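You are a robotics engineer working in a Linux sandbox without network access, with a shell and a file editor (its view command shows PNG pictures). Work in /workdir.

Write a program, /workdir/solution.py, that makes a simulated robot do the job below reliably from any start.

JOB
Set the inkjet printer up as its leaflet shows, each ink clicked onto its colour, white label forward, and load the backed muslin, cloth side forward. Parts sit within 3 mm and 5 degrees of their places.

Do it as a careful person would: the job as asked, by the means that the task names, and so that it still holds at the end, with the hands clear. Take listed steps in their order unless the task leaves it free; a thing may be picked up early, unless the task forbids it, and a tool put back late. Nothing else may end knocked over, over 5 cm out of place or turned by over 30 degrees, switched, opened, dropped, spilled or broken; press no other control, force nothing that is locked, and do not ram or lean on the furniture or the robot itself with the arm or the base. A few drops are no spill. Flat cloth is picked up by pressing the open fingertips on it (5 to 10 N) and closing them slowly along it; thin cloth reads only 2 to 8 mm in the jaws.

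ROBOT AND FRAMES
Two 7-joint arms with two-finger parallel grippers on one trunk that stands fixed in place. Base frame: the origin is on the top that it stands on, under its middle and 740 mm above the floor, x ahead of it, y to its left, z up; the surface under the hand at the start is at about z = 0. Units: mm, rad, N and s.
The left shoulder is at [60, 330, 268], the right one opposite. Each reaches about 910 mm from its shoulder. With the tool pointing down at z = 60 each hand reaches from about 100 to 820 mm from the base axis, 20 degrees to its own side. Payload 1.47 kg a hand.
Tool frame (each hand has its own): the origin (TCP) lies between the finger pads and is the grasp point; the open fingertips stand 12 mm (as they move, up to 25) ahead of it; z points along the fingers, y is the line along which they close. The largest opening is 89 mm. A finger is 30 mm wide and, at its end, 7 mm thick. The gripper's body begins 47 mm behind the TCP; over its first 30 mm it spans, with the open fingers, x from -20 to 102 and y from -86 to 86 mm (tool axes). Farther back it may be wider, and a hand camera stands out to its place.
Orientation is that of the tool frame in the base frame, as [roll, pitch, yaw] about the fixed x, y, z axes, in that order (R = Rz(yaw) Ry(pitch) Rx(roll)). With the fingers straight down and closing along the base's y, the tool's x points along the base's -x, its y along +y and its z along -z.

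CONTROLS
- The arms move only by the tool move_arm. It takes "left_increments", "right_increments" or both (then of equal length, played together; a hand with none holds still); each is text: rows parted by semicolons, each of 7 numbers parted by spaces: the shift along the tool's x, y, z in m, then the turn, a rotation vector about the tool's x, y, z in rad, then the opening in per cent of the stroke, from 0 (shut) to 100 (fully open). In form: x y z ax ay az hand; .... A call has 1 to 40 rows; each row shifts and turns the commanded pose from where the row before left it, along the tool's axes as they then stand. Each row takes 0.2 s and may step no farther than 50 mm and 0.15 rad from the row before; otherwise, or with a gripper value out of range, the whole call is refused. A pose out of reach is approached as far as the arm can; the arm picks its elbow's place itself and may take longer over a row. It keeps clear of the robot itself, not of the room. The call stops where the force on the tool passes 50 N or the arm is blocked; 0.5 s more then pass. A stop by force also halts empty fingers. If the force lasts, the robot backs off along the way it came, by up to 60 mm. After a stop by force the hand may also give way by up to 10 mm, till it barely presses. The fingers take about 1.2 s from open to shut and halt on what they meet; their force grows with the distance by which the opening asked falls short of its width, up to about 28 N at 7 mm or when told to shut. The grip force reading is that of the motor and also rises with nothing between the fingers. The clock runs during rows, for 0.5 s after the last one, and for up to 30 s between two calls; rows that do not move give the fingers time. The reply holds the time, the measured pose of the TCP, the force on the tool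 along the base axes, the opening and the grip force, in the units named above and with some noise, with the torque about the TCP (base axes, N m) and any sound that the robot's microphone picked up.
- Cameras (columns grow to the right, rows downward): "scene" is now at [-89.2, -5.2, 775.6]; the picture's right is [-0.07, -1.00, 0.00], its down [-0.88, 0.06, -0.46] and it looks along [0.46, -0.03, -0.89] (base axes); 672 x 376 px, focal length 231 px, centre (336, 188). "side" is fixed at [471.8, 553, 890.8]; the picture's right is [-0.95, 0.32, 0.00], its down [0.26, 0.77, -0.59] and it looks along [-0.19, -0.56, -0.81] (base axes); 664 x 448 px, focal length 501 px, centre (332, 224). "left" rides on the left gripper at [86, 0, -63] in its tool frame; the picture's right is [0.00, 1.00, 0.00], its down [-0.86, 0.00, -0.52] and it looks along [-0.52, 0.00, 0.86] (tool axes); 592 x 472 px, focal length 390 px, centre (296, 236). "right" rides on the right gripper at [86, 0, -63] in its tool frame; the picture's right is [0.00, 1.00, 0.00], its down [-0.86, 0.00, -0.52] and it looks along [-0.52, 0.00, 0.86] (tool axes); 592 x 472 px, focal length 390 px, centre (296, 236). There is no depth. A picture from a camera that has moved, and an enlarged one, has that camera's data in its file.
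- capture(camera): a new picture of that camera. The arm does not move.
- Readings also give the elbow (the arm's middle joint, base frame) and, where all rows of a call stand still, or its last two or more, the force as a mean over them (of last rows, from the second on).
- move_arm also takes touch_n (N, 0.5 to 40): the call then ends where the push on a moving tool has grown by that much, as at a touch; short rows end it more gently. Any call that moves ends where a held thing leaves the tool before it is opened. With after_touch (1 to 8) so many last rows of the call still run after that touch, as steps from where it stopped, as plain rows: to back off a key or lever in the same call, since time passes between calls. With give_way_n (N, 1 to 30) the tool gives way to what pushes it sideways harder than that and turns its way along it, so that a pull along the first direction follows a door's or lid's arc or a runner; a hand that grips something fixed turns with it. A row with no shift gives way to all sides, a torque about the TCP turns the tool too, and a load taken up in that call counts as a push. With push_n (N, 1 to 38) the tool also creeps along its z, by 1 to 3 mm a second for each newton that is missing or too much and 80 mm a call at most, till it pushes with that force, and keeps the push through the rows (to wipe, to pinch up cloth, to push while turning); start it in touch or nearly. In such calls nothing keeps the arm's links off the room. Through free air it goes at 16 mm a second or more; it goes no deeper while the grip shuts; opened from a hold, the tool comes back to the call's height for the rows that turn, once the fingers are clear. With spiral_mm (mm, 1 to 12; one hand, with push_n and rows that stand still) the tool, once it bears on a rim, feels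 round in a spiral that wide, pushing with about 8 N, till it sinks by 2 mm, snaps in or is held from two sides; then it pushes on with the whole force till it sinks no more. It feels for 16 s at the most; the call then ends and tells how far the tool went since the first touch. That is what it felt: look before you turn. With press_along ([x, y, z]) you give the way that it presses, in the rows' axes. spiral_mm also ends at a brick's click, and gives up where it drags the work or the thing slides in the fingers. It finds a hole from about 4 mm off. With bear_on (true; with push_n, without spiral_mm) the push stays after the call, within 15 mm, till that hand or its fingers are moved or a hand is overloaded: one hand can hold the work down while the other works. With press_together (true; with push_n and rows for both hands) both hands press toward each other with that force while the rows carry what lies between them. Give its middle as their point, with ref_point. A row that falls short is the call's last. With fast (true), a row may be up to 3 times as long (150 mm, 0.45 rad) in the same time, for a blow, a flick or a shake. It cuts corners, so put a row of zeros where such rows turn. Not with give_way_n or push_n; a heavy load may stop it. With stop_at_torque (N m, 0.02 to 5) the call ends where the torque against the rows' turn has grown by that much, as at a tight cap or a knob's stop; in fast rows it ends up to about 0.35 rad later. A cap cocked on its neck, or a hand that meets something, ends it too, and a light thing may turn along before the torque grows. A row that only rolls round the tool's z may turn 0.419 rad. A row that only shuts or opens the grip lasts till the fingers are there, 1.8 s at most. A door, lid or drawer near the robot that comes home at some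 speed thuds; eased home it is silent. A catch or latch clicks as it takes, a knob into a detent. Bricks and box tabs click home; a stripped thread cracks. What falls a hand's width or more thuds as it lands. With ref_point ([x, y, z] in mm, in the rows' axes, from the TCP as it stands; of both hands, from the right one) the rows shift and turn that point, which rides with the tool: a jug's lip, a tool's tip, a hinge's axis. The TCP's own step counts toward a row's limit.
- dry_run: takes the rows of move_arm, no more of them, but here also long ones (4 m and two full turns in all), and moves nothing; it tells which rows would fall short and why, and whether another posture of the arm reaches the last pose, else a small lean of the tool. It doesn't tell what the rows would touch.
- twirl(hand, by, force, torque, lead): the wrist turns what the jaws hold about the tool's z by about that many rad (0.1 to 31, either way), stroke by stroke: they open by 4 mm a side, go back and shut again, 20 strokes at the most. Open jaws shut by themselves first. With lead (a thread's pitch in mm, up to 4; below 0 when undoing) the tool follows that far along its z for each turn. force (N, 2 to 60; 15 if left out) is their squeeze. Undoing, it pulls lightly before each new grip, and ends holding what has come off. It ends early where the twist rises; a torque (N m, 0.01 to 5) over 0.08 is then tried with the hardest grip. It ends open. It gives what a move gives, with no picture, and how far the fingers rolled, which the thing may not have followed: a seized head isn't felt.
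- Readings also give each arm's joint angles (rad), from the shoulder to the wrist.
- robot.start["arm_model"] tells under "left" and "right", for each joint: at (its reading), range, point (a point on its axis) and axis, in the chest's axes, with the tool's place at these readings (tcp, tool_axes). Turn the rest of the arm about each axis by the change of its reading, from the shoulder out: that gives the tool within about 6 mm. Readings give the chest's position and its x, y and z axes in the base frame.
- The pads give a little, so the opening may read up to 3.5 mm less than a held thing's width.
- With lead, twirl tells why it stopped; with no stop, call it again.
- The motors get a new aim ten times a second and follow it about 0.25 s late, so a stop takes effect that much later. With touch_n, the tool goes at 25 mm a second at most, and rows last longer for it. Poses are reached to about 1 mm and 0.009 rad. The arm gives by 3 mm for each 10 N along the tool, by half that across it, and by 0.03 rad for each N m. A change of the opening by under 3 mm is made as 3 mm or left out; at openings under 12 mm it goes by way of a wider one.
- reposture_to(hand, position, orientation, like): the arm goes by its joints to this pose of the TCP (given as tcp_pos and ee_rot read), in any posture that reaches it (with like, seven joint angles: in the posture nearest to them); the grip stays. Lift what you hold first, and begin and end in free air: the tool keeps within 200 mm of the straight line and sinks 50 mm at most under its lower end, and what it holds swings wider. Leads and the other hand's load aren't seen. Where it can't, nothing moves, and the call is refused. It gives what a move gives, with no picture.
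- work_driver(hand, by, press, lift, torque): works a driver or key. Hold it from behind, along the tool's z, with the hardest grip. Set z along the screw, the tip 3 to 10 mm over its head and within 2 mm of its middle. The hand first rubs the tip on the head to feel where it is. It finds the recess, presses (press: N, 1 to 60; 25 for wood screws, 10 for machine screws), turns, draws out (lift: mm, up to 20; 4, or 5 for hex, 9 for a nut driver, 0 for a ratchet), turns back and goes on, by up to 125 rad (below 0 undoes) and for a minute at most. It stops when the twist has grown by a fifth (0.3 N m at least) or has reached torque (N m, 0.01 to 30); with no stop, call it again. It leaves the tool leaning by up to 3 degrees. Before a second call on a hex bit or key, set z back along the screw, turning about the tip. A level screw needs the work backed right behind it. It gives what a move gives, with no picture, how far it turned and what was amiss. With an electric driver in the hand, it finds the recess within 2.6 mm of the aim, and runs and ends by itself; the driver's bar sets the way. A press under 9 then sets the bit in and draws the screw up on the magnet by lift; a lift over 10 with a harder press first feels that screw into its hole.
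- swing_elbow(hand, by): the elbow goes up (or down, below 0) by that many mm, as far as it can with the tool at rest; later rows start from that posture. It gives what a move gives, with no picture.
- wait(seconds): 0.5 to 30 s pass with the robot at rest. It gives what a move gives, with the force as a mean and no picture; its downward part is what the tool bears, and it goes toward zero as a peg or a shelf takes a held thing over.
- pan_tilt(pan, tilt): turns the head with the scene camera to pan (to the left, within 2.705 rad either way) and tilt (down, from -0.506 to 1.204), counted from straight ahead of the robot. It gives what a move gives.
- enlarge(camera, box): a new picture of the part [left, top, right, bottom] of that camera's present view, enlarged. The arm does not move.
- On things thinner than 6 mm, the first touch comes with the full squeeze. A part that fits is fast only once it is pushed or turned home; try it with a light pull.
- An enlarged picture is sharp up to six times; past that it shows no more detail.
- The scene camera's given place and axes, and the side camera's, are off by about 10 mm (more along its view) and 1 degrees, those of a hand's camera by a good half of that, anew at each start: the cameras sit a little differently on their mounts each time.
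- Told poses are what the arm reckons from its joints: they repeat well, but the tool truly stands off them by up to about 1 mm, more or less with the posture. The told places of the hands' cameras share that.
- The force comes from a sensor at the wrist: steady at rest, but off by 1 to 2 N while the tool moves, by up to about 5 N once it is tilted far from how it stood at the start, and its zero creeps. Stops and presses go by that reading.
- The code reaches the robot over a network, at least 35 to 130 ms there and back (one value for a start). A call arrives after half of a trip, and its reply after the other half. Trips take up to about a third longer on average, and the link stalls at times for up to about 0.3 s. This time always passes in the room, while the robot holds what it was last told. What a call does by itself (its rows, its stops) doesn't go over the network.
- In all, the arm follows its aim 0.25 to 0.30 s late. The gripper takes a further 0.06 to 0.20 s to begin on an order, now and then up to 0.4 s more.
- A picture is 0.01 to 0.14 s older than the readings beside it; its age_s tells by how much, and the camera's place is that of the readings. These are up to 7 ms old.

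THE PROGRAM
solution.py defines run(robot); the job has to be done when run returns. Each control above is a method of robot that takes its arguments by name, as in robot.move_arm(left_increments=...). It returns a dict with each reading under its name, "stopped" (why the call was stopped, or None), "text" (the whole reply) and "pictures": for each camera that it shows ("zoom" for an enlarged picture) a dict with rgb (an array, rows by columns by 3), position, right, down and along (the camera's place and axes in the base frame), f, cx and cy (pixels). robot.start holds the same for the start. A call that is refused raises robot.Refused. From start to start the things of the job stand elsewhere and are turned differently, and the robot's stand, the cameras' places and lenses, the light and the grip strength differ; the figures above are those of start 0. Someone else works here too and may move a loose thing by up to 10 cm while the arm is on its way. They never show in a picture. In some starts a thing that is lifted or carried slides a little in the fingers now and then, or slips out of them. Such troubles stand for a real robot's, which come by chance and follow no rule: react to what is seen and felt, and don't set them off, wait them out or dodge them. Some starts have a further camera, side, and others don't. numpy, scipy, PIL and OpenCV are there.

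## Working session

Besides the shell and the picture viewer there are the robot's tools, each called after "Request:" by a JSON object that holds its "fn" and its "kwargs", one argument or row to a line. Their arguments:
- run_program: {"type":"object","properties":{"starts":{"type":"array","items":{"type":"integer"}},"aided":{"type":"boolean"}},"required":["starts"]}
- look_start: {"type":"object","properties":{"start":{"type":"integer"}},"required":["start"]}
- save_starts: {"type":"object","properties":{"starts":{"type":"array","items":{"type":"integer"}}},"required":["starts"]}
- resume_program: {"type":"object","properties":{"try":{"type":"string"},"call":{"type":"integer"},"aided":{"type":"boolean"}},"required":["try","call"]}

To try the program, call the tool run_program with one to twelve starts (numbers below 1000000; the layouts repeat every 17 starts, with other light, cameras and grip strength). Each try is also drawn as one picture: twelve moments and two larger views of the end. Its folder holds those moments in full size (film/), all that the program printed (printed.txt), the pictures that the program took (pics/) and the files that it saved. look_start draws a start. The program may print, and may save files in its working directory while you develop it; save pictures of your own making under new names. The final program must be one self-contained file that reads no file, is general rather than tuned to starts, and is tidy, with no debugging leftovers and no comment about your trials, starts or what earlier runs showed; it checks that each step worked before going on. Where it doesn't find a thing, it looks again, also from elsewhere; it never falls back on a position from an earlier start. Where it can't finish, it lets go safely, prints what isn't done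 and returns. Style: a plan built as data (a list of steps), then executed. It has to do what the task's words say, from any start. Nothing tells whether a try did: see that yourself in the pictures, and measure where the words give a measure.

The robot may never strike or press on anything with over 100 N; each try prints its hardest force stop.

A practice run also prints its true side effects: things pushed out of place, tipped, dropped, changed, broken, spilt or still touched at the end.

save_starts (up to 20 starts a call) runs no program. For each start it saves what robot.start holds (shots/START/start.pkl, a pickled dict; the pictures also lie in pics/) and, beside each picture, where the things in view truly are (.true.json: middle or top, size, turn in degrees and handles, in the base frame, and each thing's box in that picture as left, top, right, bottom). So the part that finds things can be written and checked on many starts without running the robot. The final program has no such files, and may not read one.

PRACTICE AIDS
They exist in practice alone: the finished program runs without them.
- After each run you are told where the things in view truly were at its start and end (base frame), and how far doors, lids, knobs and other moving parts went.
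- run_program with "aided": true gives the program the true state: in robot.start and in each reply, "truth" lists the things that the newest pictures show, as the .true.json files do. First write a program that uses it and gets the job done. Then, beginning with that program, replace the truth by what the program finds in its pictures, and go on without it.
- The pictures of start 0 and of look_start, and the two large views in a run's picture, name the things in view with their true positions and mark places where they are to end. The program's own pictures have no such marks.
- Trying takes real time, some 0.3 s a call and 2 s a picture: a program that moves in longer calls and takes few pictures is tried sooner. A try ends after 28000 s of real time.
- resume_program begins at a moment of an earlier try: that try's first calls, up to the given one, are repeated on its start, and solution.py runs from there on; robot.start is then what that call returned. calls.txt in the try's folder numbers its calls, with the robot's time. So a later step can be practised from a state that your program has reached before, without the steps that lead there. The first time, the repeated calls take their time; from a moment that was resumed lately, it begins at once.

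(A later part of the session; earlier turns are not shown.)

```bash
cd /workdir; cat src/p5*
```

```text
# ---------------------------------------------------------------- the scene

WORKTOP = (-40, 560, -760, 680)
TABLE = Boxes.spanning((-500, 900, -1300, 1300, -50, 0), (700, 900, -1300, 1300, 0, 900))
TRUNK = Boxes.spanning((-48, 48, -48, 48, 0, 75), (-150, 35, -35, 35, 0, 145), (-160, -50, -45, 45, 0, 900))
UNEXPLORED = Boxes.spanning((140, 700, -900, 900, 0, 160), (520, 700, -900, 900, 0, 270))
UNEXPLORED_SIDE = Boxes.spanning((150, 900, -1300, -530, 0, 900), (-500, 900, -1300, -620, 0, 900))
CRADLES = Boxes.spanning(*[(*centred(x, 0, 3.5, 9.5), -22, 8) for x in (-82, 82)])
RACK = Boxes.spanning((-60, 60, -9, 9, 0, 34))
OVER_TRAY = Boxes.spanning((-125, 125, -140, 140, 0, 160))
GONE, SEEN, CONFIRMED, CERTAIN = 0.33, 0.42, 0.5, 0.66


@dataclass(eq=False)
class Thing:
    """One thing: its pose (None while it is lost) and how much a close look has told about it."""
    name: str
    shape: Shape
    pose: np.ndarray = None
    last_place: np.ndarray = None
    former: list = ()
    inspected: bool = False
    oriented: bool = False
    clicked: bool = False
    seat: np.ndarray = None
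    tint: np.ndarray = None

    @property
    def solid(self):
        return self.shape.solid.at(self.pose)

    @property
    def outline(self):
        return LABELLED_CARTRIDGE if self.shape is CARTRIDGE and self.oriented else self.shape

    def carries(self, places):
        """Whether places lie over this thing."""
        return (np.abs(carry(inverse(self.pose), places)[..., :2]) < self.shape.corners.max(0)[:2]).all(-1)

    def lose(self):
        self.last_place, self.pose, self.tint = self.pose[:3, 3], None, None
        self.inspected = self.oriented = self.clicked = False


def levelled(pose):
    """The pose, turned by the least that brings one of its axes upright."""
    axis = np.abs(pose[2, :3]).argmax()
    tilt = np.cross(pose[:3, axis] * np.sign(pose[2, axis]), [0, 0, 1])
    result = pose.copy()
    result[:3, :3] = cv2.Rodrigues(unit(tilt) * math.asin(np.linalg.norm(tilt)))[0] @ pose[:3, :3]
    return result


def around(place, reach):
    return (max(place[0] - reach, WORKTOP[0]), min(place[0] + reach, WORKTOP[1]),
            max(place[1] - reach, WORKTOP[2]), min(place[1] + reach, WORKTOP[3]))


class Scene:
    """What is known of the room and of the things in it."""

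    def __init__(self, things):
        self.things, self.printer, self.trays = things, Thing('printer', PRINTER), []
        self.keep_out, self.fittings, self.shirt = UNEXPLORED, NOTHING, NOTHING

    def rigid(self, without=()):
        """All that no thing can cut into."""
        return sum((thing.solid for thing in (self.printer, *self.things)
                    if thing.pose is not None and thing not in without), TRUNK)

    def bodies(self, without=()):
        """All that blocks a view."""
        return self.rigid(without) + self.shirt

    def solids(self, without=()):
        """All that a hand has to keep clear of, with the space over the left tray while a tall thing of it is missing."""
        solids = sum((tray.solid for tray in self.trays), self.bodies(without) + self.fittings + self.keep_out + TABLE)
        if self.trays and any(thing.pose is None and not thing.former for thing in self.things if not thing.shape.rests):
            solids += OVER_TRAY.at(self.trays[-1].pose)
        return solids

    def floor(self, place):
        return TRAY_FLOOR * any(tray.carries(place) for tray in self.trays)

    def refine(self, thing, guess, pictures, slack=0.6):
        """Fit a thing to the pictures, lying level unless they show it tipped: how well it fits, and the pose."""
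        shape, bodies = thing.outline, self.bodies([thing])
        level = fit(shape, levelled(guess), pictures, bodies, reaches=(7, 5, 3, 1.5, 1))
        tipped = fit(shape, guess if apart(guess, level)[1] > 4 else level, pictures, bodies, TIPPED)
        scores = [agreement(shape, pose, pictures, bodies, slack) for pose in (level, tipped)]
        if scores[1] > scores[0] + 0.06:
            return scores[1], tipped
        level = levelled(level)
        hovers = level[2, 3] - shape.height(level) - self.floor(level[:3, 3])
        return scores[0], shift(z=-hovers * (abs(hovers) < 2.8)) @ level

    def _stands(self, shape, pictures, area, bodies):
        """The poses at which a tray or the printer may stand in an area, the likeliest first."""
        def fitted(guess):
            pose = fit(shape, guess, pictures, bodies, (8, 8, 0.1, 1e-4, 1e-4, 0.1), reaches=(3, 2, 1.5))
            return agreement(shape, pose, pictures, bodies, 1.0), upright(pose, 0)

        found = []
        for outline, guess in EdgeMap(pictures, area, 3.0, bodies).search(shape, np.eye(4), 0, 5):
            score, pose = fitted(guess)
            for mistake in 2 * shape.mistakes:
                score, pose = max((score, pose), fitted(pose @ mistake), key=lambda pair: pair[0])
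            if score > SEEN:
                found.append((score + 2 * outline, pose))
            note('stand', pose, score, outline)
        return [pose for _, pose in sorted(found, key=lambda pair: -pair[0])]

    def follow(self, stand, pictures):
        """Find a tray or the printer anew. If someone has moved it, so have they all that it carries."""
        riders = [thing for thing in self.things if thing.pose is not None and stand.carries(thing.pose[:3, 3])]
        poses = self._stands(stand.shape, pictures, around(stand.pose[:3, 3], 300), self.bodies([stand, *riders]))
        poses = [pose @ end for pose in poses for end in EITHER_END[:360 // stand.shape.period]
                 if apart(pose @ end, stand.pose)[0] < 130 and apart(pose @ end, stand.pose)[1] < 40]
        if not poses or apart(poses[0], stand.pose)[0] < (3 if stand is self.printer else 10):
            return
        note('followed', stand, poses[0], stand.pose)
        motion, fixed = poses[0] @ inverse(stand.pose), stand.carries(self.fittings.frames[:, :3, 3])
        self.fittings.frames[fixed] = motion @ self.fittings.frames[fixed]
        for thing in (stand, *riders):
            thing.pose, thing.inspected = motion @ thing.pose, False

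    def map_trays(self, pictures):
        """Find the trays. The wall and the leaflet are kept clear of by zones beside and behind the right one."""
        self.trays = []
        for pose in self._stands(TRAY, pictures, WORKTOP, self.bodies()):
            if all(apart(pose, other.pose)[0] > 200 for other in (self.printer, *self.trays)):
                self.trays.append(Thing('tray', TRAY, pose))
        self.trays = sorted(self.trays[:2], key=lambda tray: tray.pose[1, 3])
        if len(self.trays) < 2:
            return False
        x, y = self.trays[0].pose[:2, 3]
        wall = Boxes.spanning((150, 900, -1300, y - 430, 0, 900), (-500, 900, -1300, y - 390, 0, 250),
                              (-500, 900, -1300, y - 520, 0, 900))
        leaflet = Boxes.spanning((0, 200, -280, 280, 0, 320)).at(shift(x + 135, y) @ turn('y', 30))
        self.keep_out = wall + leaflet
        return True

    def map_shirt(self, pictures):
        """Add the heap of cloth, which is greener than the worktop, as columns that reach as high as the pictures allow."""
        grid = np.dstack(np.meshgrid(np.arange(*WORKTOP[:2], 12), np.arange(*WORKTOP[2:], 12)))
        tops, bodies, worktop = np.zeros(grid.shape[:2]), self.bodies(), {}
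        for height in range(10, 120, 20):
            green = views = 0
            for picture in pictures:
                hues = np.log(picture.plan_view(grid, height)[0] + 4) @ np.array([[-1, 1, 0], [0, 1, -1]]).T
                seen = picture.sees(np.dstack([grid, np.full(tops.shape, height)]).reshape(-1, 3), bodies).reshape(tops.shape)
                hues -= worktop.setdefault(picture, typical(list(hues[seen])))
                green += seen & (hues[..., 0] > 0.13) & (hues[..., 1] > -0.45)
                views += seen
            filled = ((green > 0.6 * views) & (tops == height - 10)).astype(np.uint8)
            if height == 10:
                _, heaps, sizes, _ = cv2.connectedComponentsWithStats(cv2.morphologyEx(filled, cv2.MORPH_OPEN, np.ones((4, 4))))
                filled = (heaps > 0) & (sizes[heaps, cv2.CC_STAT_AREA] > 50)
            tops += 20 * filled
        spans = []
        for row, heights in zip(grid, tops):
            for top, cells in itertools.groupby(zip(row, heights), key=lambda cell: cell[1]):
                strip = np.array([place for place, _ in cells])
                spans += [(strip[0, 0] - 6, strip[-1, 0] + 6, strip[0, 1] - 6, strip[0, 1] + 6, 0, top)] * bool(top)
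        self.shirt = Boxes.spanning(*spans)

    def map_holders(self):
        """Add the cradles and racks that things were found standing in."""
        for thing in self.things:
            if thing.pose is not None and thing.shape is ROLLER and thing.pose[2, 3] > 19:
                self.fittings += CRADLES.at(thing.pose)
            if thing.pose is not None and thing.shape in (SUPPORT, SHEET):
                self.fittings += RACK.at(upright(thing.pose, 0))

    def best_fit(self, thing, guess, pictures, slack=0.6):
        """Refine a guess, and also those that a shape with a repeating outline could be mistaken for."""
        shape, bodies = thing.shape, self.bodies([thing])
        fits = [self.refine(thing, guess @ mistake, pictures, slack) for mistake in shape.mistakes]
        for lean in shape.leans:
            pose = fit(shape, levelled(guess) @ lean, pictures, bodies, (4, 3, 0.5, 0.05, 0.01, 0.02), guess, (4, 2, 1.5, 1))
            fits.append((agreement(shape, pose, pictures, bodies, slack) + 0.05, pose))
        return max(fits, key=lambda pair: pair[0])

    def fits_in(self, thing, pose):
        """Whether a thing could be at a pose without cutting into another."""
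        return thing.shape.solid.at(pose).clearance(self.rigid([thing]) + TABLE) > -3.5

    def _guesses(self, thing, searches, count):
        """Where a thing may be: first where it came from or was bound for, or in its holder, then wherever its outline seems to be."""
        shape, bodies = thing.shape, self.rigid()
        yield [*thing.former, *(tray.pose @ end @ shift(*shape.on_tray) for tray in self.trays for end in EITHER_END if shape.on_tray)]
        for edges, floors, leans in searches:
            guesses = []
            for rest in shape.rests:
                peaks = [peak for floor, lean in itertools.product(floors, leans)
                         for peak in edges.search(shape, lean @ rest, shape.height(lean @ rest) + floor, 60 // len(floors))]
                poses = np.reshape([pose for _, pose in sorted(peaks, key=lambda peak: -peak[0])], (-1, 4, 4))
                guesses += list(poses[shape.solid.at(poses).clearance(bodies) > -6][:count])
            yield guesses

    def sightings(self, thing, pictures, searches, count=5):
        """The poses at which the pictures may show a thing, search by search and the likeliest first."""
        for guesses in self._guesses(thing, searches, count):
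            fits = [self.best_fit(thing, guess, pictures, 1.0) for guess in guesses]
            yield [(score, pose) for score, pose in sorted(fits, key=lambda pair: -pair[0]) if score > SEEN]

    def searches(self, pictures, area, fallen=False):
        """Edge maps with the heights and leans to try in them. A fallen thing may lean, and lie on or in the printer."""
        edges, level = EdgeMap(pictures, area, 1.5, self.bodies()), [np.eye(4)]
        if not fallen:
            return [(edges, [TRAY_FLOOR - 1], level)]
        inside = EdgeMap(pictures, around(self.printer.pose[:3, 3], 150), 1.5, self.bodies())
        leans = [turn('x', 30) @ turn('z', yaw) for yaw in (0, 90)]
        return [(edges, [TRAY_FLOOR - 1], level), (inside, range(34, 100, 6), level),
                (edges, [TRAY_FLOOR - 1], leans), (inside, range(34, 80, 10), leans)]

    def spot_all(self, pictures):
        """Give each thing the best pose that pictures of the whole worktop offer."""
        searches = self.searches(pictures, WORKTOP)
        for shape in (SHEET, SUPPORT, ROLLER, HEAD, PAD, COVER, CARTRIDGE):
            lost = [thing for thing in self.things if thing.shape is shape]
            for score, pose in itertools.chain.from_iterable(self.sightings(lost[0], pictures, searches, len(lost) + 4)):
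                if self.fits_in(lost[0], pose):
                    lost.pop(0).pose = pose
                    note('spotted', pose, score)
                if not lost:
                    break

    def free_places(self, thing, foot):
        """Bare spots for an arm: first those at an easy distance from its foot, with most room for thing and hand."""
        spots = itertools.product(range(20, 440, 15), range(WORKTOP[2], int(self.trays[-1].pose[1, 3]) + 125, 15))
        places = np.array([(x, y, self.floor((x, y, 0))) for x, y in spots
                           if math.dist((x, y), foot[:2]) < 560 and math.dist((x, abs(y)), abs(foot[:2])) > 190], float)
        (x, y, _), reach = places.T, np.linalg.norm(places - foot, axis=1)
        awkward = np.maximum(0, [240 - reach, reach - 450, 80 - x, np.minimum(200 - x, 250 - abs(y))]).sum(0)
        half, frames = 0.8 * thing.shape.radius + 5, np.array([shift(*place) for place in places])
        probes = Boxes.spanning((-half, half, -half, half, 0, 1)).at(frames)
        rims = sum((Boxes(tray.solid.frames[1:], tray.solid.halves[1:]) for tray in self.trays), NOTHING)
        others = self.bodies([thing]) + self.fittings + self.keep_out
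        room = probes.clearance(others.grown([0, 0, 10]), 45)
        tall = others.frames[:, 2, 3] + others.halves[:, 2] > 60
        headroom = probes.clearance(Boxes(others.frames[tall], others.halves[tall]).grown([0, 0, 10]), 110)
        merit = np.where((probes.clearance(rims) > 3) & (room > 10), room + 0.5 * headroom, -math.inf)
        merit -= 1.5 * awkward + 0.02 * np.linalg.norm(places - thing.pose[:3, 3], axis=1)
        chosen = []
        while len(chosen) < 4 and merit.max() > -math.inf:
            chosen.append(places[merit.argmax()])
            merit[np.linalg.norm(places - chosen[-1], axis=1) < 60] = -math.inf
        return chosen
```

```bash
cd /workdir; cat src/p6*
```

```text
# ---------------------------------------------------------------- hands

SWING_ROOM, HOVER = 25.0, 70.0
APPROACH, RELEASE = 8.0, 4.5


class OutOfReach(Trouble):
    """An arm cannot make a move."""


class Hand:
    """One arm with its gripper and camera, and what it holds."""

    def __init__(self, robot, name, scene):
        self.robot, self.name, self.scene = robot, name, scene
        self.arm = Arm(robot.start, name)
        self.reading = robot.start
        self.camera = Camera(inverse(self.pose) @ camera_frame(robot.start['pictures'][name]))
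        self.opening = self.gap
        self.held = self.hold = self.grip = self.source = self.other = None

    @property
    def pose(self):
        result = shift(*self.reading[self.name + '_tcp_pos'])
        result[:3, :3] = Rotation.from_euler('xyz', self.reading[self.name + '_ee_rot']).as_matrix()
        return result

    @property
    def joints(self):
        return np.array(self.reading[self.name + '_joint angles'])

    @property
    def gap(self):
        return self.reading[self.name + '_finger_gap']

    def boxes(self):
        gripper = (finger_boxes(self.gap) + palm_boxes(self.gap)).at(self.pose)
        links = self.arm.link_boxes(self.joints[None])
        return gripper + Boxes(links.frames[0], links.halves)

    def surroundings(self, without=()):
        return self.scene.solids([self.held, *without]) + self.other.boxes() + self.other.arm.column

    def room(self, joints, gap, obstacles, load=NOTHING):
        """The least clearance of the arm, its gripper with the space in its jaws, and a load, in each of the postures."""
        jaws = Boxes.spanning((-15, 15, -gap / 2, gap / 2, -47, tip_reach(gap)))
        gripper = (finger_boxes(gap) + jaws + palm_boxes(gap) + load).at(self.arm.tool_poses(joints))
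        return np.minimum.reduce([gripper.clearance(obstacles + self.arm.column),
                                  self.arm.link_boxes(joints).clearance(obstacles),
                                  self.arm.link_boxes(joints, 2).clearance(self.arm.column)])

    def _load(self):
        return self.held.shape.solid.at(self.hold) if self.held else NOTHING

    def _order(self, control, **arguments):
        try:
            self.reading = getattr(self.robot, control)(**arguments)
        except self.robot.Refused as refusal:
            raise OutOfReach(f'the {self.name} arm refused a move: {refusal}') from None
        if self.held:
            self.held.pose = self.pose @ self.hold
            if not self.feels(self.grip):
                thing, self.held = self.held, None
                thing.lose()
                raise Trouble(f'the {thing.name} slipped out of the fingers')
        return self.reading

    def feels(self, grip):
        """Whether the shut fingers stand as far apart as this grip should hold them."""
        return max(grip.width - 4.5, 0.5 * grip.width) < self.gap < grip.width + 4.5

    def take(self, thing, grip):
        """Shut the fingers on a thing, which centres it between them and squares it to their pads."""
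        self.open_to(0)
        self.stay(2)
        if not self.feels(grip):
            self.open_to(max(grip.opening(APPROACH), self.gap + 6))
            return False
        askew = untwist(inverse(self.pose) @ thing.pose @ grip.pose) * [1, 0, 1, 0, 1, 0]
        self.held, self.grip, self.source, self.hold = thing, grip, thing.pose, twist(askew) @ inverse(grip.pose)
        return True

    def let_go(self):
        self.held.inspected, self.held = False, None
        self.open_to(self.grip.opening(RELEASE))
        self.stay(2)

    def _through(self, poses):
        """The rows that lead through the poses."""
        moves = [untwist(inverse(before) @ pose) for before, pose in zip([self.pose, *poses], poses)]
        return self._text(np.array(moves) / [1000, 1000, 1000, 1, 1, 1])

    def _rows(self, goal, step):
        """The rows of a straight line, about a step long each."""
        motion = untwist(inverse(self.pose) @ goal)
        count = max(1, math.ceil(np.linalg.norm(motion[:3]) / step), math.ceil(np.linalg.norm(motion[3:]) / 0.1))
        return self._through([self.pose @ twist(share * motion) for share in np.linspace(0, 1, min(count, 40) + 1)[1:]])

    def _text(self, rows):
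        share = 100 * min(self.opening / FULL_GAP, 1)
        return {self.name + '_increments': ';'.join(' '.join(f'{v:.6f}' for v in (*row, share)) for row in rows)}

    def stay(self, rows=1, **guards):
        return self._order('move_arm', **self._text(np.zeros((rows, 6))), **guards)

    def open_to(self, gap):
        if abs(gap - self.opening) > 0.1:
            self.opening = gap
            self.stay()

    def glide(self, goal, step=35.0):
        """Move in a straight line through free air."""
        for _ in range(3):
            if self._order('move_arm', **self._rows(goal, step))['stopped'] or apart(self.pose, goal)[0] < 4:
                break
        self._check_arrival(goal)

    def rise(self, height=HOVER):
        self.glide(shift(z=height) @ self.pose, 15.0)

    def align(self, goal):
        """Go to a pose nearby, and correct what the arm leaves of the way."""
        for _ in range(4):
            distance, angle = apart(self.pose, goal)
            if distance > 0.25 or angle > 0.12:
                self.glide(goal, 15.0)

    def feel_to(self, goal, force=6.0, step=2.0, **guards):
        """Move slowly in a straight line; tell whether a touch ended the move."""
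        return bool(self._order('move_arm', **self._rows(goal, step), touch_n=force, **guards)['stopped'])

    def can_follow(self, rows):
        return 'would fall short: row' not in self.robot.dry_run(**rows)['text']

    def can_glide(self, goal):
        return self.can_follow(self._rows(goal, 35.0))

    def can_reach(self, goal):
        """Whether the robot itself knows a posture for a pose."""
        return 'no clear posture reaches the last pose' not in self.robot.dry_run(**self._through([goal]))['text']

    def _check_arrival(self, goal):
        distance, angle = apart(self.pose, goal)
        if distance > 6 or angle > 3:
            raise OutOfReach(f'the {self.name} hand fell short: {self.reading["stopped"]}')

    def _swing(self, begin, end):
        """Go from posture to posture, in parts where the tool would stray far from a straight line."""
        poses = self.arm.tool_poses(np.linspace(begin, end, 9))
        places = poses[:, :3, 3]
        strays = np.linalg.norm(places - np.linspace(places[0], places[-1], 9), axis=1).max()
        if strays > 140 or places[:, 2].min() < places[[0, -1], 2].min() - 30:
            self._swing(begin, (begin + end) / 2)
            self._swing((begin + end) / 2, end)
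        elif np.abs(end - begin).max() > 0.003:
            try:
                self._order('reposture_to', hand=self.name, position=places[-1].tolist(), like=end.tolist(),
                            orientation=Rotation.from_matrix(poses[-1, :3, :3]).as_euler('xyz').tolist())
            except OutOfReach:
                note('refused swing', begin.round(2).tolist(), end.round(2).tolist(), places[0], places[-1])
                if not self.can_follow(self._through(poses[1:])):
                    raise
                poses = self.arm.tool_poses(np.linspace(begin, end, int(np.abs(end - begin).sum() / 0.08) + 2))
                for first in range(1, len(poses), 40):
                    self._order('move_arm', **self._through(poses[first:first + 40]))
                    self._check_arrival(poses[first:first + 40][-1])
            self._check_arrival(poses[-1])

    def _ladder(self, joints, obstacles):
        """The posture, and those straight above it that can be reached without coming nearer to anything."""
        heights = np.arange(0, 281, 20)
        poses = np.array([shift(z=z) for z in heights]) @ self.arm.tool_poses(joints[None])
        postures, reached = self.arm.solve(poses, np.tile(joints, (len(poses), 1)))
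        postures[0] = joints
        room = self.room(postures, self.gap, obstacles, self._load())
        smooth = np.abs(np.diff(postures, axis=0, prepend=postures[:1])).max(1) < 0.6
        usable = np.logical_and.accumulate(reached & smooth & (room >= min(room[0], 10) - 2))
        return [(heights[k], poses[k], postures[k], room[k]) for k in (0, 2, 5, 9, 14) if usable[k] or k == 0]

    def _route(self, begin, end, wanted):
        """The lowest way between two postures that leaves the wanted room, as the rungs above them that a swing can join."""
        obstacles = self.surroundings()
        pairs = itertools.product(self._ladder(begin, obstacles), self._ladder(end, obstacles))
        pairs = sorted(pairs, key=lambda pair: (sum(min(pair[0][3], pair[1][3]) < least for least in (SWING_ROOM, 10)),
                                                pair[0][0] + pair[1][0]))
        for first, last in pairs:
            postures = np.linspace(first[2], last[2], int(np.abs(last[2] - first[2]).max() / 0.05) + 3)
            if self.room(postures, self.gap, obstacles, self._load()).min() >= min(wanted, first[3], last[3]) - 1:
                return first, last
        return None

    def _way(self, joints):
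        """The legs of a clear way to a posture, by high postures if need be: each a route and the posture that it ends in."""
        here, there = (self._high_posture(self.arm.outward(posture)) for posture in (self.joints, joints))
        ahead = self._high_posture(0)
        for wanted, detour in itertools.product((SWING_ROOM, 10), ([], [ahead], [here], [there], [here, there], [here, ahead])):
            stops = [self.joints, *detour, joints]
            routes = list(itertools.takewhile(bool, (self._route(*leg, wanted) for leg in zip(stops, stops[1:]))))
            if len(routes) > len(detour):
                return zip(routes, stops[1:])
        raise OutOfReach(f'the {self.name} hand has no clear way')

    def travel(self, goal, joints=None):
        """Carry the hand to a pose, clear of all that is known."""
        if joints is None:
            (joints,), (reached,) = self.arm.solve(goal[None])
            if not reached:
                raise OutOfReach(f'the {self.name} hand cannot reach there')
        for (first, last), stop in self._way(joints):
            if first[0]:
                self.glide(first[1])
            self._swing(self.joints, last[2])
            self._order('wait', seconds=0.5)
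            if last[0]:
                self.glide(self.arm.tool_poses(stop[None])[0])

    def hover(self, goal):
        """Travel to above a tool pose, in a posture from which the arm can come straight down to it."""
        above = shift(z=HOVER) @ goal
        joints, reached = self.arm.solve(above[None], self.arm.solve(goal[None])[0])
        self.travel(above, joints[0] if reached[0] else None)

    def costs(self, tools, grips, margin, obstacles):
        """How risky it is to come down to each tool pose with its grip; infinite where that cannot be done."""
        costs, widths = np.full(len(tools), math.inf), np.array([grip.width for grip in grips])
        lifts = np.array([shift(z=z) for z in (0, 4, 16, 30, 50, HOVER)])[:, None]
        for grip in {grip.width: grip for grip in grips}.values():
            chosen = np.flatnonzero((widths == grip.width) & (tools[:, 2, 2] < -0.4))
            gripper = finger_boxes(grip.opening(margin)) + finger_boxes(grip.width) + palm_boxes(grip.opening(margin))
            chosen = chosen[gripper.at(tools[chosen]).clearance(obstacles, 2) > 1.2]
            if not len(chosen):
                continue
            poses = lifts @ tools[chosen]
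            room = gripper.at(poses).clearance(obstacles, 7)
            low, reached = self.arm.solve(poses[0])
            high, follows = self.arm.solve(poses[-1], low)
            usable = reached & follows & (room.min(0) > 1.2) & (np.abs(high - low).max(1) < 1)
            squeeze = np.maximum(0, 22 - gripper.at(poses).clearance(self.arm.column + self.other.arm.shoulder + TRUNK).min(0))
            for joints in (low, high):
                links, wrist = self.arm.link_boxes(joints), self.arm.link_boxes(joints, 2)
                gaps = [links.clearance(obstacles), links.clearance(TRUNK) - 14, wrist.clearance(self.arm.column)]
                squeeze = np.maximum(squeeze, 24 - np.min(gaps, 0))
            usable &= squeeze < 14
            cost = self.arm.strain(low) + self.arm.strain(high) + 0.5 * (7 - room[1:].min(0)) + 3 * (1 + poses[0, :, 2, 2])
            costs[chosen[usable]] = (cost + 0.4 * squeeze)[usable]
        return costs

    def _high_posture(self, bearing):
        heading = turn('z', bearing * np.sign(self.arm.foot[1]))
        goal = shift(*self.arm.foot) @ heading @ shift(230, 0, 400) @ turn('z', 180) @ DOWN
        return self.arm.solve(goal[None])[0][0]

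    def park(self, bearings=(45, 30, 15, 0)):
        """Get out of the way if that can be done: high up, and turned as far outward as the room allows."""
        postures = np.array([self._high_posture(bearing) for bearing in bearings])
        clear = self.room(postures, FULL_GAP, self.surroundings()) >= SWING_ROOM
        for joints in (*postures[clear], postures[-1]):
            with contextlib.suppress(Trouble):
                if np.abs(joints - self.joints).max() > 0.2:
                    self.travel(self.arm.tool_poses(joints[None])[0], joints)
                return

    def draw_in(self):
        """Park without coming any farther out to the side than the hand already is."""
        self.park((max(self.arm.outward(self.joints), 15),))
        self.park((15,))

    def viewpoints(self, target, distance, tilts):
        """The clear places from which the camera looks at a point: tool poses, postures and their effort."""
        aims = [shift(*target) @ turn('z', yaw) @ turn('y', -tilt) @ turn('z', 90) @ turn('x', 180) @ shift(z=-distance)
                for yaw in range(0, 360, 15) for tilt in tilts]
        poses = np.array(aims) @ inverse(self.camera.seat)
        joints, reached = self.arm.solve(poses)
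        gap = self.gap if self.held else FULL_GAP
        clear = reached & (self.room(joints, gap, self.surroundings(), self._load()) >= SWING_ROOM)
        poses, joints = poses[clear], joints[clear]
        return poses, joints, self.arm.strain(joints) + 0.15 * np.abs(joints - self.joints).max(1, initial=0)

    def look(self, target, distance, tilts, merit, zoom=1.0):
        """Take a picture of a point from the clear viewpoint whose eye has most merit; None without one."""
        if not self.held and self.room(self.joints[None], FULL_GAP, self.surroundings())[0] > 5:
            self.open_to(FULL_GAP)
        for farther in (1, 1.25, 1.6):
            poses, joints, effort = self.viewpoints(target, distance * farther, tilts)
            merits = np.array([merit(frame[:3, 3]) for frame in poses @ self.camera.seat]) - effort
            for k in np.argsort(-merits)[:3]:
                try:
                    self.travel(poses[k], joints[k])
                except Trouble:
                    continue
                if not self.held:
                    self.open_to(FULL_GAP)
                return self.snap(zoom * farther if zoom > 1 else 1)
        return None

    def snap(self, zoom=1.0):
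        if zoom > 1:
            size = np.array(self.robot.start['pictures'][self.name]['rgb'].shape[1::-1])
            box = np.r_[size * (1 - 1 / zoom), size * (1 + 1 / zoom)] / 2
            data = self.robot.enlarge(camera=self.name, box=[int(v) for v in box])['pictures']['zoom']
        else:
            data = self.robot.capture(camera=self.name)['pictures'][self.name]
        palm = palm_boxes(self.gap)
        gripper = finger_boxes(self.gap).grown(0.8) + Boxes(palm.frames[:-1], palm.halves[:-1])
        return Picture(data, self.camera, gripper.at(self.pose) + self.other.boxes() + self.arm.column)
```

```bash
cd /workdir; cat src/p7*
```

```text
# ---------------------------------------------------------------- looking

SURVEY = {'left': [(330, 480, 0), (330, 310, -40), (330, 150, 30), (280, 0, 0)],
          'right': [(330, -350, 0), (330, -170, -20), (330, 30, 0), (170, -130, 0)]}
PRINTER_VIEWS = ((-85, 20), (0, 10), (85, 20), (130, 35))


class Lost(Trouble):
    """A thing was sought everywhere and not found."""


def bearing(origin, point):
    return math.degrees(math.atan2(point[1] - origin[1], point[0] - origin[0]))


def angle_between(first, second):
    return abs((first - second + 180) % 360 - 180)


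class Observer:
    """Looks about with the hand cameras and keeps the scene up to date."""

    def __init__(self, scene, hands):
        self.scene, self.hands = scene, hands

    def hands_for(self, place):
        return sorted(self.hands.values(), key=lambda hand: np.linalg.norm(hand.arm.foot - place))

    def overview(self, hand, target, side, distance=480, tilts=(10, 20)):
        """A wide picture of a point, from the side that lies so many degrees round from straight beyond it."""
        wanted = bearing(hand.arm.foot, target) + side
        hand.other.park()
        picture = hand.look(target, distance, tilts, lambda eye: -angle_between(bearing(target, eye), wanted) / 45)
        return [picture] if picture else []

    def survey(self, side=0):
        """Wide pictures of the trays and of the printer between them."""
        return [picture for name, views in SURVEY.items() for x, y, turned in views
                for picture in self.overview(self.hands[name], (x, y, 0), turned + side)]

    def survey_parts(self, side=0):
        """Wide pictures of what lies about the right tray and about the right arm's foot."""
        hand = self.hands['right']
        x, y = self.scene.trays[0].pose[:2, 3]
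        targets = [(x - 40, y, 0), (x - 60, y - 160, 0), (x - 190, y - 150, 0), (x - 190, y + 20, 0)]
        return [picture for target in targets for picture in self.overview(hand, target, side, 400)]

    def calibrate_on_printer(self, hand, pictures):
        """Find the printer, and from several pictures of it how this hand's camera sits."""
        own, printer = [picture for picture in pictures if picture.camera is hand.camera], self.scene.printer
        pose = printer.pose
        if pose is None:
            pose = max((glimpse_printer(picture, WORKTOP) for picture in own), key=lambda pair: pair[0])[1]
        if pose is None:
            return False
        close = [picture for side, tilt in PRINTER_VIEWS
                 for picture in self.overview(hand, (*pose[:2, 3], 80), side, 330, (tilt,))]
        pictures += close
        pose = calibrate(own + close, around(pose[:3, 3], 260))
        printer.pose = printer.pose if pose is None else pose
        return pose is not None

    def calibrate_close_by(self, hand, pictures):
        """Sharpen a camera's calibration with pictures from low over the printer, turning only the wrist."""
        printer, own = self.scene.printer, [picture for picture in pictures if picture.camera is hand.camera]
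        joints = hand.arm.solve((shift(*carry(printer.pose, (0, -17, 160))) @ DOWN)[None])[0]
        hand.other.park()
        for joints[0, 6] in (-2.35, -0.8, 0.8, 2.35):
            with contextlib.suppress(Trouble):
                hand.travel(hand.arm.tool_poses(joints)[0], joints[0])
                own.append(hand.snap())
        note('camera', hand.name, untwist(hand.camera.offset))
        printer.pose = upright(fit(PRINTER, printer.pose, own, self.scene.bodies([printer]), (3, 3, 1e-3, 1e-4, 1e-4, 0.02),
                                   reaches=(3, 2, 1.5, 1), camera=hand.camera), 0)
        note('camera', printer, printer.pose, untwist(hand.camera.offset), *own[-4:])

    def explore(self):
        """Find the printer, the trays, the things of the job and whatever stands in the way."""
        scene, pictures, uncalibrated = self.scene, [], [self.hands['left'], self.hands['right']]
        self.hands['left'].park((30,))
        self.hands['right'].draw_in()
        scene.keep_out += UNEXPLORED_SIDE
        for side in (0, 50, -50):
            pictures += self.survey(side)
            uncalibrated = [hand for hand in uncalibrated if not self.calibrate_on_printer(hand, pictures)]
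            if not uncalibrated and scene.map_trays(pictures):
                break
        else:
            raise Trouble('the printer and its trays were not found')
        scene.keep_out, zones = scene.keep_out + UNEXPLORED, scene.keep_out
        pictures += self.survey_parts()
        scene.spot_all(pictures)
        scene.map_shirt(pictures)
        scene.map_holders()
        scene.keep_out = zones
        for hand in self.hands.values():
            self.calibrate_close_by(hand, pictures)

    def _close_up(self, thing, pictures, unseen_ways):
        """Another picture of a thing: unobstructed, from a new side, and showing marks not seen so far."""
        shape, middle = thing.shape, thing.pose[:3, 3]
        others = self.scene.bodies([thing])
        outline = carry(thing.pose, shape.edges(np.array([0, 0, 1e3]))[0][::4])
        patches = [(points, thing.pose @ way, others + shape.solid.at(thing.pose @ way))
                   for way in unseen_ways for mark in shape.marks for points in mark[:2]]
        patches = [(points, pose, bodies) for points, pose, bodies in patches
                   if np.isnan(patch_colours(points, pose, pictures, bodies)).all()]

        def merit(eye, screens):
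            novelty = min([100] + [angle_between(bearing(middle, eye), bearing(middle, p.eye)) for p in pictures])
            shown = [len(shown_part(points, pose, eye, screens + bodies)) > 0 for points, pose, bodies in patches]
            return novelty / 40 - 4 * (others + screens).hide(outline, eye).mean() + 3 * sum(shown) / max(len(shown), 1)

        distance = 215 + 0.85 * shape.radius
        for hand in self.hands_for(middle):
            hand.other.park()
            picture = hand.look(middle, distance, (10, 22, 34, 46), lambda eye: merit(eye, hand.arm.column),
                                min(1.8, max(1.0, 0.42 * distance / shape.radius)))
            if picture:
                return picture
        return None

    def inspect(self, thing, strict=True):
        """Look at a thing from close by until its pose is sure and its marks are read; False if it is not there."""
        shape, pictures, unseen = thing.shape, [], thing.shape.ways
        if thing.oriented:
            unseen = unseen[:1]
        for _ in range(5):
            picture = self._close_up(thing, pictures, unseen)
            pictures += [picture] if picture else []
            if not pictures:
                break
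            score, pose = self.scene.best_fit(thing, thing.pose, pictures)
            note('view', thing, pose, score, pictures[-1])
            if score > CONFIRMED and len(pictures) > 1:
                thing.pose = pose
                unseen = self._read_marks(thing, pictures)
                if not unseen:
                    break
            elif len(pictures) > 2:
                break
        needed = max(shape.sure, CONFIRMED if thing.oriented else CERTAIN) if strict else CONFIRMED
        if len(pictures) < 2 or score <= needed or not self.scene.fits_in(thing, pose):
            thing.lose()
            return False
        if thing.outline is not shape:
            thing.pose = self.scene.refine(thing, thing.pose, pictures)[1]
        thing.inspected = True
        note('inspected', thing, thing.pose, score)
        return True

    def _read_marks(self, thing, pictures):
        """Turn a thing's pose the way that its marks say; give the ways that are still worth a look."""
        shape, bodies, pose = thing.shape, self.scene.bodies([thing]), thing.pose
        if not shape.marks:
            thing.oriented = True
            return []
        strengths = np.array([mark_strength(shape, pose @ way, pictures, bodies) for way in shape.ways])
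        best = 0 if thing.oriented and strengths[0] > 0.25 else np.nan_to_num(strengths, nan=0.2).argmax()
        thing.pose, thing.oriented, thing.tint = pose @ shape.ways[best], bool(strengths[best] > 0.25), None
        note('marks', strengths)
        if thing.oriented and shape is CARTRIDGE:
            bodies += thing.solid
            tints = patch_colours(BESIDE_LABEL, thing.pose, pictures, bodies) - patch_colours(LABEL, thing.pose, pictures, bodies)
            thing.tint = np.exp(tints[np.nanargmin(tints.sum(1))])
        if strengths[best] > 0.38:
            return []
        return [inverse(shape.ways[best]) @ way for way, strength in zip(shape.ways, strengths)
                if math.isnan(strength) and (pose @ way)[2, 2] > -0.7]

    def _search(self, thing, pictures, area, refuted, strict=True):
        """Inspect the places where wide pictures seem to show a lost thing, the plain ones first; tell whether it was found."""
        searches, doubtful = self.scene.searches(pictures, area, bool(thing.former)), []
        for sightings in itertools.chain(self.scene.sightings(thing, pictures, searches), [None]):
            if sightings is None:
                sightings = sorted(doubtful, key=lambda pair: -pair[0])
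            else:
                doubtful += [(score, pose) for score, pose in sightings if score <= CERTAIN]
                sightings = [(score, pose) for score, pose in sightings if score > CERTAIN]
            for score, pose in [pair for pair in sightings if self.scene.fits_in(thing, pair[1])][:3]:
                if all(np.linalg.norm(pose[:3, 3] - place) > 8 for place in refuted):
                    note('spotted', thing, pose, score)
                    refuted.append(pose[:3, 3])
                    thing.pose = pose
                    if self.inspect(thing, strict):
                        return True
        return False

    def review(self, place):
        """Look whether the tray or the printer under a place still stands where it did."""
        for stand in (self.scene.printer, *self.scene.trays):
            if stand.carries(place):
                hand, middle = self.hands_for(place)[0], stand.pose[:3, 3]
                pictures = [picture for side in (-70, 0, 70) for picture in self.overview(hand, middle, side)]
                self.scene.follow(stand, pictures)

    def locate(self, thing):
        """Make sure of a thing's pose. If it is not where it was, search there and then everywhere."""
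        if thing.pose is not None:
            if self.inspect(thing):
                return
            self.review(thing.last_place)
        place, refuted = thing.last_place, []
        if place is not None:
            hand = self.hands_for(place)[0]
            pictures = [picture for side in (-90, 0, 90)
                        for picture in self.overview(hand, (*place[:2], 20), side, 380, (10, 20, 30))]
            if self._search(thing, pictures, around(place, 190), refuted):
                return
        for side, strict in ((40, True), (-40, False)):
            if self._search(thing, self.survey(side) + self.survey_parts(side), WORKTOP, refuted if strict else [], strict):
                return
        raise Lost(f'the {thing.name} was not found')
```

```bash
cd /workdir; sed -n 1,260p src/p8*
```

```text
# ---------------------------------------------------------------- the plan

INKS = {'black': (0.2, 0.2, 0.21), 'grey': (0.58, 0.6, 0.64), 'blue': (0.2, 0.66, 0.95),
        'pink': (0.88, 0.3, 0.62), 'yellow': (1.02, 0.9, 0.15), 'red': (0.82, 0.27, 0.19)}


@dataclass(eq=False)
class Step:
    """One thing to put in its seat. Steps with the same number in the leaflet may come in any order."""
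    number: int
    name: str
    shape: Shape
    seat: tuple
    depth: float
    host: Shape = PRINTER
    ends: tuple = EITHER_END[:1]
    drop: float = 0.3
    play: tuple = (1.0, 1.0)
    slack: float = 4.0
    second_eye: bool = False
    ink: str = None
    lean: np.ndarray = None
    tolerance: tuple = (2.8, 4.5)


PLAN = [
    Step(2, 'feed roller', ROLLER, (0, 22, 66), depth=14),
    Step(3, 'waste pad', PAD, (72, -36, 56), depth=20, ends=EITHER_END),
    Step(4, 'print head', HEAD, (-35, -36, 48), depth=12),
    *[Step(5, f'{ink} ink', CARTRIDGE, (x, 0, 14), depth=17, host=HEAD, drop=11, play=(1, 1.5), slack=1.5, ink=ink)
      for ink, x in zip(INKS, SLOTS)],
    Step(6, 'cover', COVER, (0, -17, 100.5), depth=4, ends=EITHER_END, play=(0.5, 0.5), slack=1.2, second_eye=True),
    Step(7, 'sheet support', SUPPORT, (0, 84, 121), depth=27, ends=EITHER_END, play=(2, 2), second_eye=True),
    Step(8, 'muslin sheet', SHEET, (0, 64, 124), depth=45, drop=1.0, play=(2, 1.5), second_eye=True,
         lean=shift(0, 1.3, -74) @ turn('x', -0.6) @ shift(z=74), tolerance=(4.5, 2.25)),
]


# ---------------------------------------------------------------- the job

FAIR_COST, DEAR_COST = 12, 24


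class Blocked(Trouble):
    """No grip fits a thing where it lies."""


@dataclass
class Move:
    hand: Hand
    grip: Grip
    goal: np.ndarray
    cost: float

    @classmethod
    def cheapest(cls, hand, grips, goals, costs):
        """A list of the best move in a table of costs by goal and grip; empty if none can be made."""
        goal, grip = np.unravel_index(costs.argmin(), costs.shape)
        return [cls(hand, grips[grip], goals[goal], costs.min())] if np.isfinite(costs.min()) else []


def mismatch(tint, ink):
    """How unlike an ink's colour a tint is, allowing for some glare."""
    if tint is None:
        return 0.6
    return min(np.linalg.norm(np.log((tint + 0.1) / ((np.array(INKS[ink]) + glare) / (1 + glare) + 0.1))) + glare / 2
               for glare in (0, 0.1, 0.2, 0.35))


class Job:
    def __init__(self, robot):
        self.scene = Scene([Thing('ink cartridge' if step.ink else step.name, step.shape) for step in PLAN])
        self.hands = {name: Hand(robot, name, self.scene) for name in HANDS}
        self.hands['left'].other, self.hands['right'].other = self.hands['right'], self.hands['left']
        self.observer = Observer(self.scene, self.hands)
        self.undone, self.setbacks, self.pressed = list(PLAN), [], set()

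    @property
    def loose(self):
        return [thing for thing in self.scene.things if thing.seat is None]

    def host(self, step):
        return next(thing for thing in (self.scene.printer, *self.scene.things) if thing.shape is step.host)

    def seats(self, step):
        return [self.host(step).pose @ shift(*step.seat) @ end for end in step.ends]

    def _match(self, step):
        things = [thing for thing in self.loose if thing.shape is step.shape]
        if not step.ink:
            return things[0]
        inks = [other.ink for other in self.undone if other.ink]
        _, order = linear_sum_assignment([[mismatch(thing.tint, ink) for thing in things] for ink in inks])
        return things[order[inks.index(step.ink)]]

    def choose(self, step):
        """The thing for a step, after a close look at every loose thing whose place is in doubt."""
        for thing in self.loose:
            if not thing.inspected:
                with contextlib.suppress(Trouble):
                    self.observer.locate(thing)
                thing.inspected = True
        if self._match(step).pose is None:
            self.observer.locate(self._match(step))
        thing = self._match(step)
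        if thing.pose is None:
            raise Lost(f'the {step.name} was not found')
        return thing

    def _costs(self, hand, thing, poses, grips, margin=APPROACH):
        """The cost of each grip (columns) on the thing at each pose (rows)."""
        tools = (np.reshape(poses, (-1, 1, 4, 4)) @ np.array([grip.pose for grip in grips])).reshape(-1, 4, 4)
        obstacles = self.scene.solids([thing]) + hand.other.arm.column
        costs = hand.costs(tools, list(grips) * len(poses), margin, obstacles)
        for failed_hand, failed, penalty in self.setbacks:
            costs[(np.abs(tools - failed) < [0.2, 0.2, 0.2, 15]).all((1, 2)) & (failed_hand is hand)] += penalty
        return costs.reshape(len(poses), len(grips))

    @contextlib.contextmanager
    def trying(self, hand, tool):
        """Make a tool pose dearer for later plans if going there ends in trouble."""
        try:
            yield
        except Trouble as trouble:
            self.setbacks.append((hand, tool, 25 if isinstance(trouble, OutOfReach) else 4))
            raise

    def vetted(self, planner, thing, *arguments):
        """The best move of a planner for which the robot itself knows the postures; None if there is none."""
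        for _ in range(8):
            move = planner(thing, *arguments)
            if not move:
                break
            move.hand.other.park()
            tools = [pose @ move.grip.pose for pose in (thing.pose, move.goal)]
            barred = [(move.hand, tool, math.inf) for tool in tools if not move.hand.can_reach(tool)]
            note('plan', planner.__name__, move.hand.name, move.cost, *tools, 'BARRED' * len(barred))
            if not barred:
                return move
            self.setbacks += barred
        return None

    def _rests(self, hand, thing, sides):
        """The poses in which a thing may be stood on free spots, with each of the sides up."""
        return [shift(*place) @ shift(z=thing.shape.height(side)) @ turn('z', yaw) @ side
                for place in self.scene.free_places(thing, hand.arm.foot) for side in sides for yaw in range(0, 360, 30)]

    def plan_seating(self, thing, step):
        """The best move of a thing straight into its seat; None if there is none."""
        goals, grips, moves = [shift(z=step.drop) @ seat for seat in self.seats(step)], thing.shape.seating_grips, []
        releases = {hand: self._costs(hand, thing, goals, grips, RELEASE) for hand in self.hands.values()}
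        if np.isinf(list(releases.values())).all():
            for other in self.loose:
                other.inspected = False
            raise Trouble(f'no hand has room at the seat of the {step.name}')
        for hand, costs in releases.items():
            moves += Move.cheapest(hand, grips, goals, self._costs(hand, thing, [thing.pose], grips) + costs)
        return min(moves, key=lambda move: move.cost, default=None)

    def plan_regrasp(self, thing):
        """The first of the cheapest chain of moves between free spots that leaves a thing ready to be seated."""
        shape, grips, moves = thing.shape, thing.shape.grips, []
        for hand in self.observer.hands_for(thing.pose[:3, 3]):
            picks = self._costs(hand, thing, [thing.pose], grips)
            for sides in (shape.sides[:1], shape.sides) if np.isfinite(picks).any() else ():
                rests = [rest for rest in self._rests(hand, thing, sides) if max(apart(rest, thing.pose)) > 20]
                if not rests or any(move.cost < FAIR_COST for move in moves):
                    break
                costs = self._costs(hand, thing, rests, grips) + 1
                ahead = costs[:, :len(shape.seating_grips)].min(1, keepdims=True)
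                for _ in range(2):
                    ahead = np.minimum(ahead, (costs + (costs + ahead).min(0)).min(1, keepdims=True))
                moves += Move.cheapest(hand, grips, rests, picks + costs + ahead)
        return min(moves, key=lambda move: move.cost, default=None)

    def plan_drag(self, thing):
        """A slide of a thing under the shut fingertips, to where a grip fits it; None if there is none."""
        top = shift(*thing.pose[:2, 3], carry(thing.pose, thing.shape.corners)[:, 2].max() + 3)
        grips = [Grip(inverse(thing.pose) @ top @ turn('z', yaw) @ turn('y', 180 + lean) @ shift(15 * np.sign(lean), 0, -tip_reach(0)), 0)
                 for yaw in range(0, 360, 15) for lean in (-45, -30, -15, 0, 15, 30)]
        obstacles = self.scene.solids([thing]) + sum((hand.arm.column for hand in self.hands.values()), NOTHING)
        raised, goals = shift(z=1.5) @ thing.pose, []
        for angle, length in itertools.product(np.radians(range(0, 360, 30)), (30, 60)):
            path = [shift(*share * length * np.array([math.cos(angle), math.sin(angle)])) for share in (0, 0.2, 0.5, 1)]
            room = thing.shape.solid.at(np.array(path) @ raised).clearance(obstacles)
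            if room.min() > min(room[0], 1) - 0.2 and room[-1] > 1:
                goals.append(path[-1] @ thing.pose)
        if not goals or thing.shape.height(thing.pose) > 12:
            return None
        ahead = np.min([self._costs(hand, thing, goals, thing.shape.grips) for hand in self.hands.values()], (0, 2))
        moves = [move for hand in self.hands.values() for move in Move.cheapest(
            hand, grips, goals, self._costs(hand, thing, [thing.pose], grips) + self._costs(hand, thing, goals, grips) + ahead[:, None])]
        return min(moves, key=lambda move: move.cost, default=None)

    def approach(self, thing, move):
        """Hover over a thing, see that it is still there, and come down to the grip, feeling for anything in the way."""
        hand, grip, shape = move.hand, move.grip, thing.outline
        hand.other.park()
        hand.open_to(grip.opening(APPROACH))
        hand.hover(thing.pose @ grip.pose)
        pictures, bodies = [hand.snap()], self.scene.bodies([thing])
        pose = fit(shape, thing.pose, pictures, bodies, (1.5, 1.5, 0.1, 1e-3, 1e-3, 0.02), reaches=(3, 1.5, 1))
        score = agreement(shape, pose, pictures, bodies)
        note('hover', thing, pose, score, pictures[0], hand.name, hand.pose[:3, 2])
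        thing.inspected = thing.clicked = False
        if score < GONE or apart(pose, thing.pose)[0] > 3.5:
            raise Trouble(f'the {thing.name} is no longer where it was')
        thing.pose, goal = pose, pose @ grip.pose
        hand.align(shift(z=HOVER) @ goal)
        if not hand.can_glide(goal):
            raise OutOfReach(f'the {hand.name} arm cannot come down to the {thing.name}')
        if hand.feel_to(goal, step=3.0):
            hand.feel_to(goal, 4.0)
        if apart(hand.pose, goal)[0] > 2.5:
            hand.rise()
            for other in self.loose:
                other.inspected = False
            raise Trouble(f'the fingers met something on their way to the {thing.name}')

    def pick(self, thing, move):
        with self.trying(move.hand, thing.pose @ move.grip.pose):
            self.approach(thing, move)
            thing.former = [thing.pose, move.goal]
            taken = move.hand.take(thing, move.grip)
            move.hand.rise()
            if not taken:
                raise Trouble(f'the fingers missed the {thing.name}')

    def shift_over(self, thing, move):
        """Pick a thing up and stand it on a free spot."""
        self.pick(thing, move)
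        with self.trying(move.hand, move.goal @ move.grip.pose):
            self.set_down(move.hand, move.goal)

    def drag(self, thing, move):
        """Bear lightly on a thing with the shut fingertips and slide it along."""
        hand = move.hand
        with self.trying(hand, thing.pose @ move.grip.pose):
            self.approach(thing, move)
        hand.open_to(0)
        if hand.feel_to(shift(z=-8) @ hand.pose, 4.0, 1.0):
            hand.feel_to(shift(*(move.goal - thing.pose)[:2, 3], -3.5) @ hand.pose, 25.0, 3.0)
            note('drag', hand.reading[hand.name + '_contact_force'])
            thing.pose = move.goal
        hand.rise()

    def check_hold(self, hand, pictures):
        """See how the thing lies in the fingers, where it may have slid and turned."""
        thing, bodies, fits = hand.held, self.scene.bodies([hand.held]), []
        shape = replace(thing.outline, spacing=thing.shape.spacing / 2, say=6)
        sideways = (0,) if thing.shape is CARTRIDGE and len(pictures) < 2 else (0, -3.5, 3.5, -7, 7)
        spread = (max(*sideways, 0.4) / 2, 1, 3, 0.002, 0.06, 0.002)
        for x, z, angle in itertools.product(sideways, (0, -3.5, 3.5, 7), (0, -8, 8)):
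            guess = hand.pose @ shift(x, 0, z + 15) @ turn('y', angle) @ shift(z=-15) @ hand.hold
            pose = fit(shape, guess, pictures, bodies, spread, hand.pose, (2.5, 1.5, 1))
            fits.append((agreement(shape, pose, pictures, bodies, 0.3) - 0.007 * sum(apart(pose, thing.pose)), pose))
        score, pose = max(fits, key=lambda pair: pair[0])
        note('hold', thing, pose, score, *pictures, untwist(inverse(hand.pose @ hand.hold) @ pose))
```

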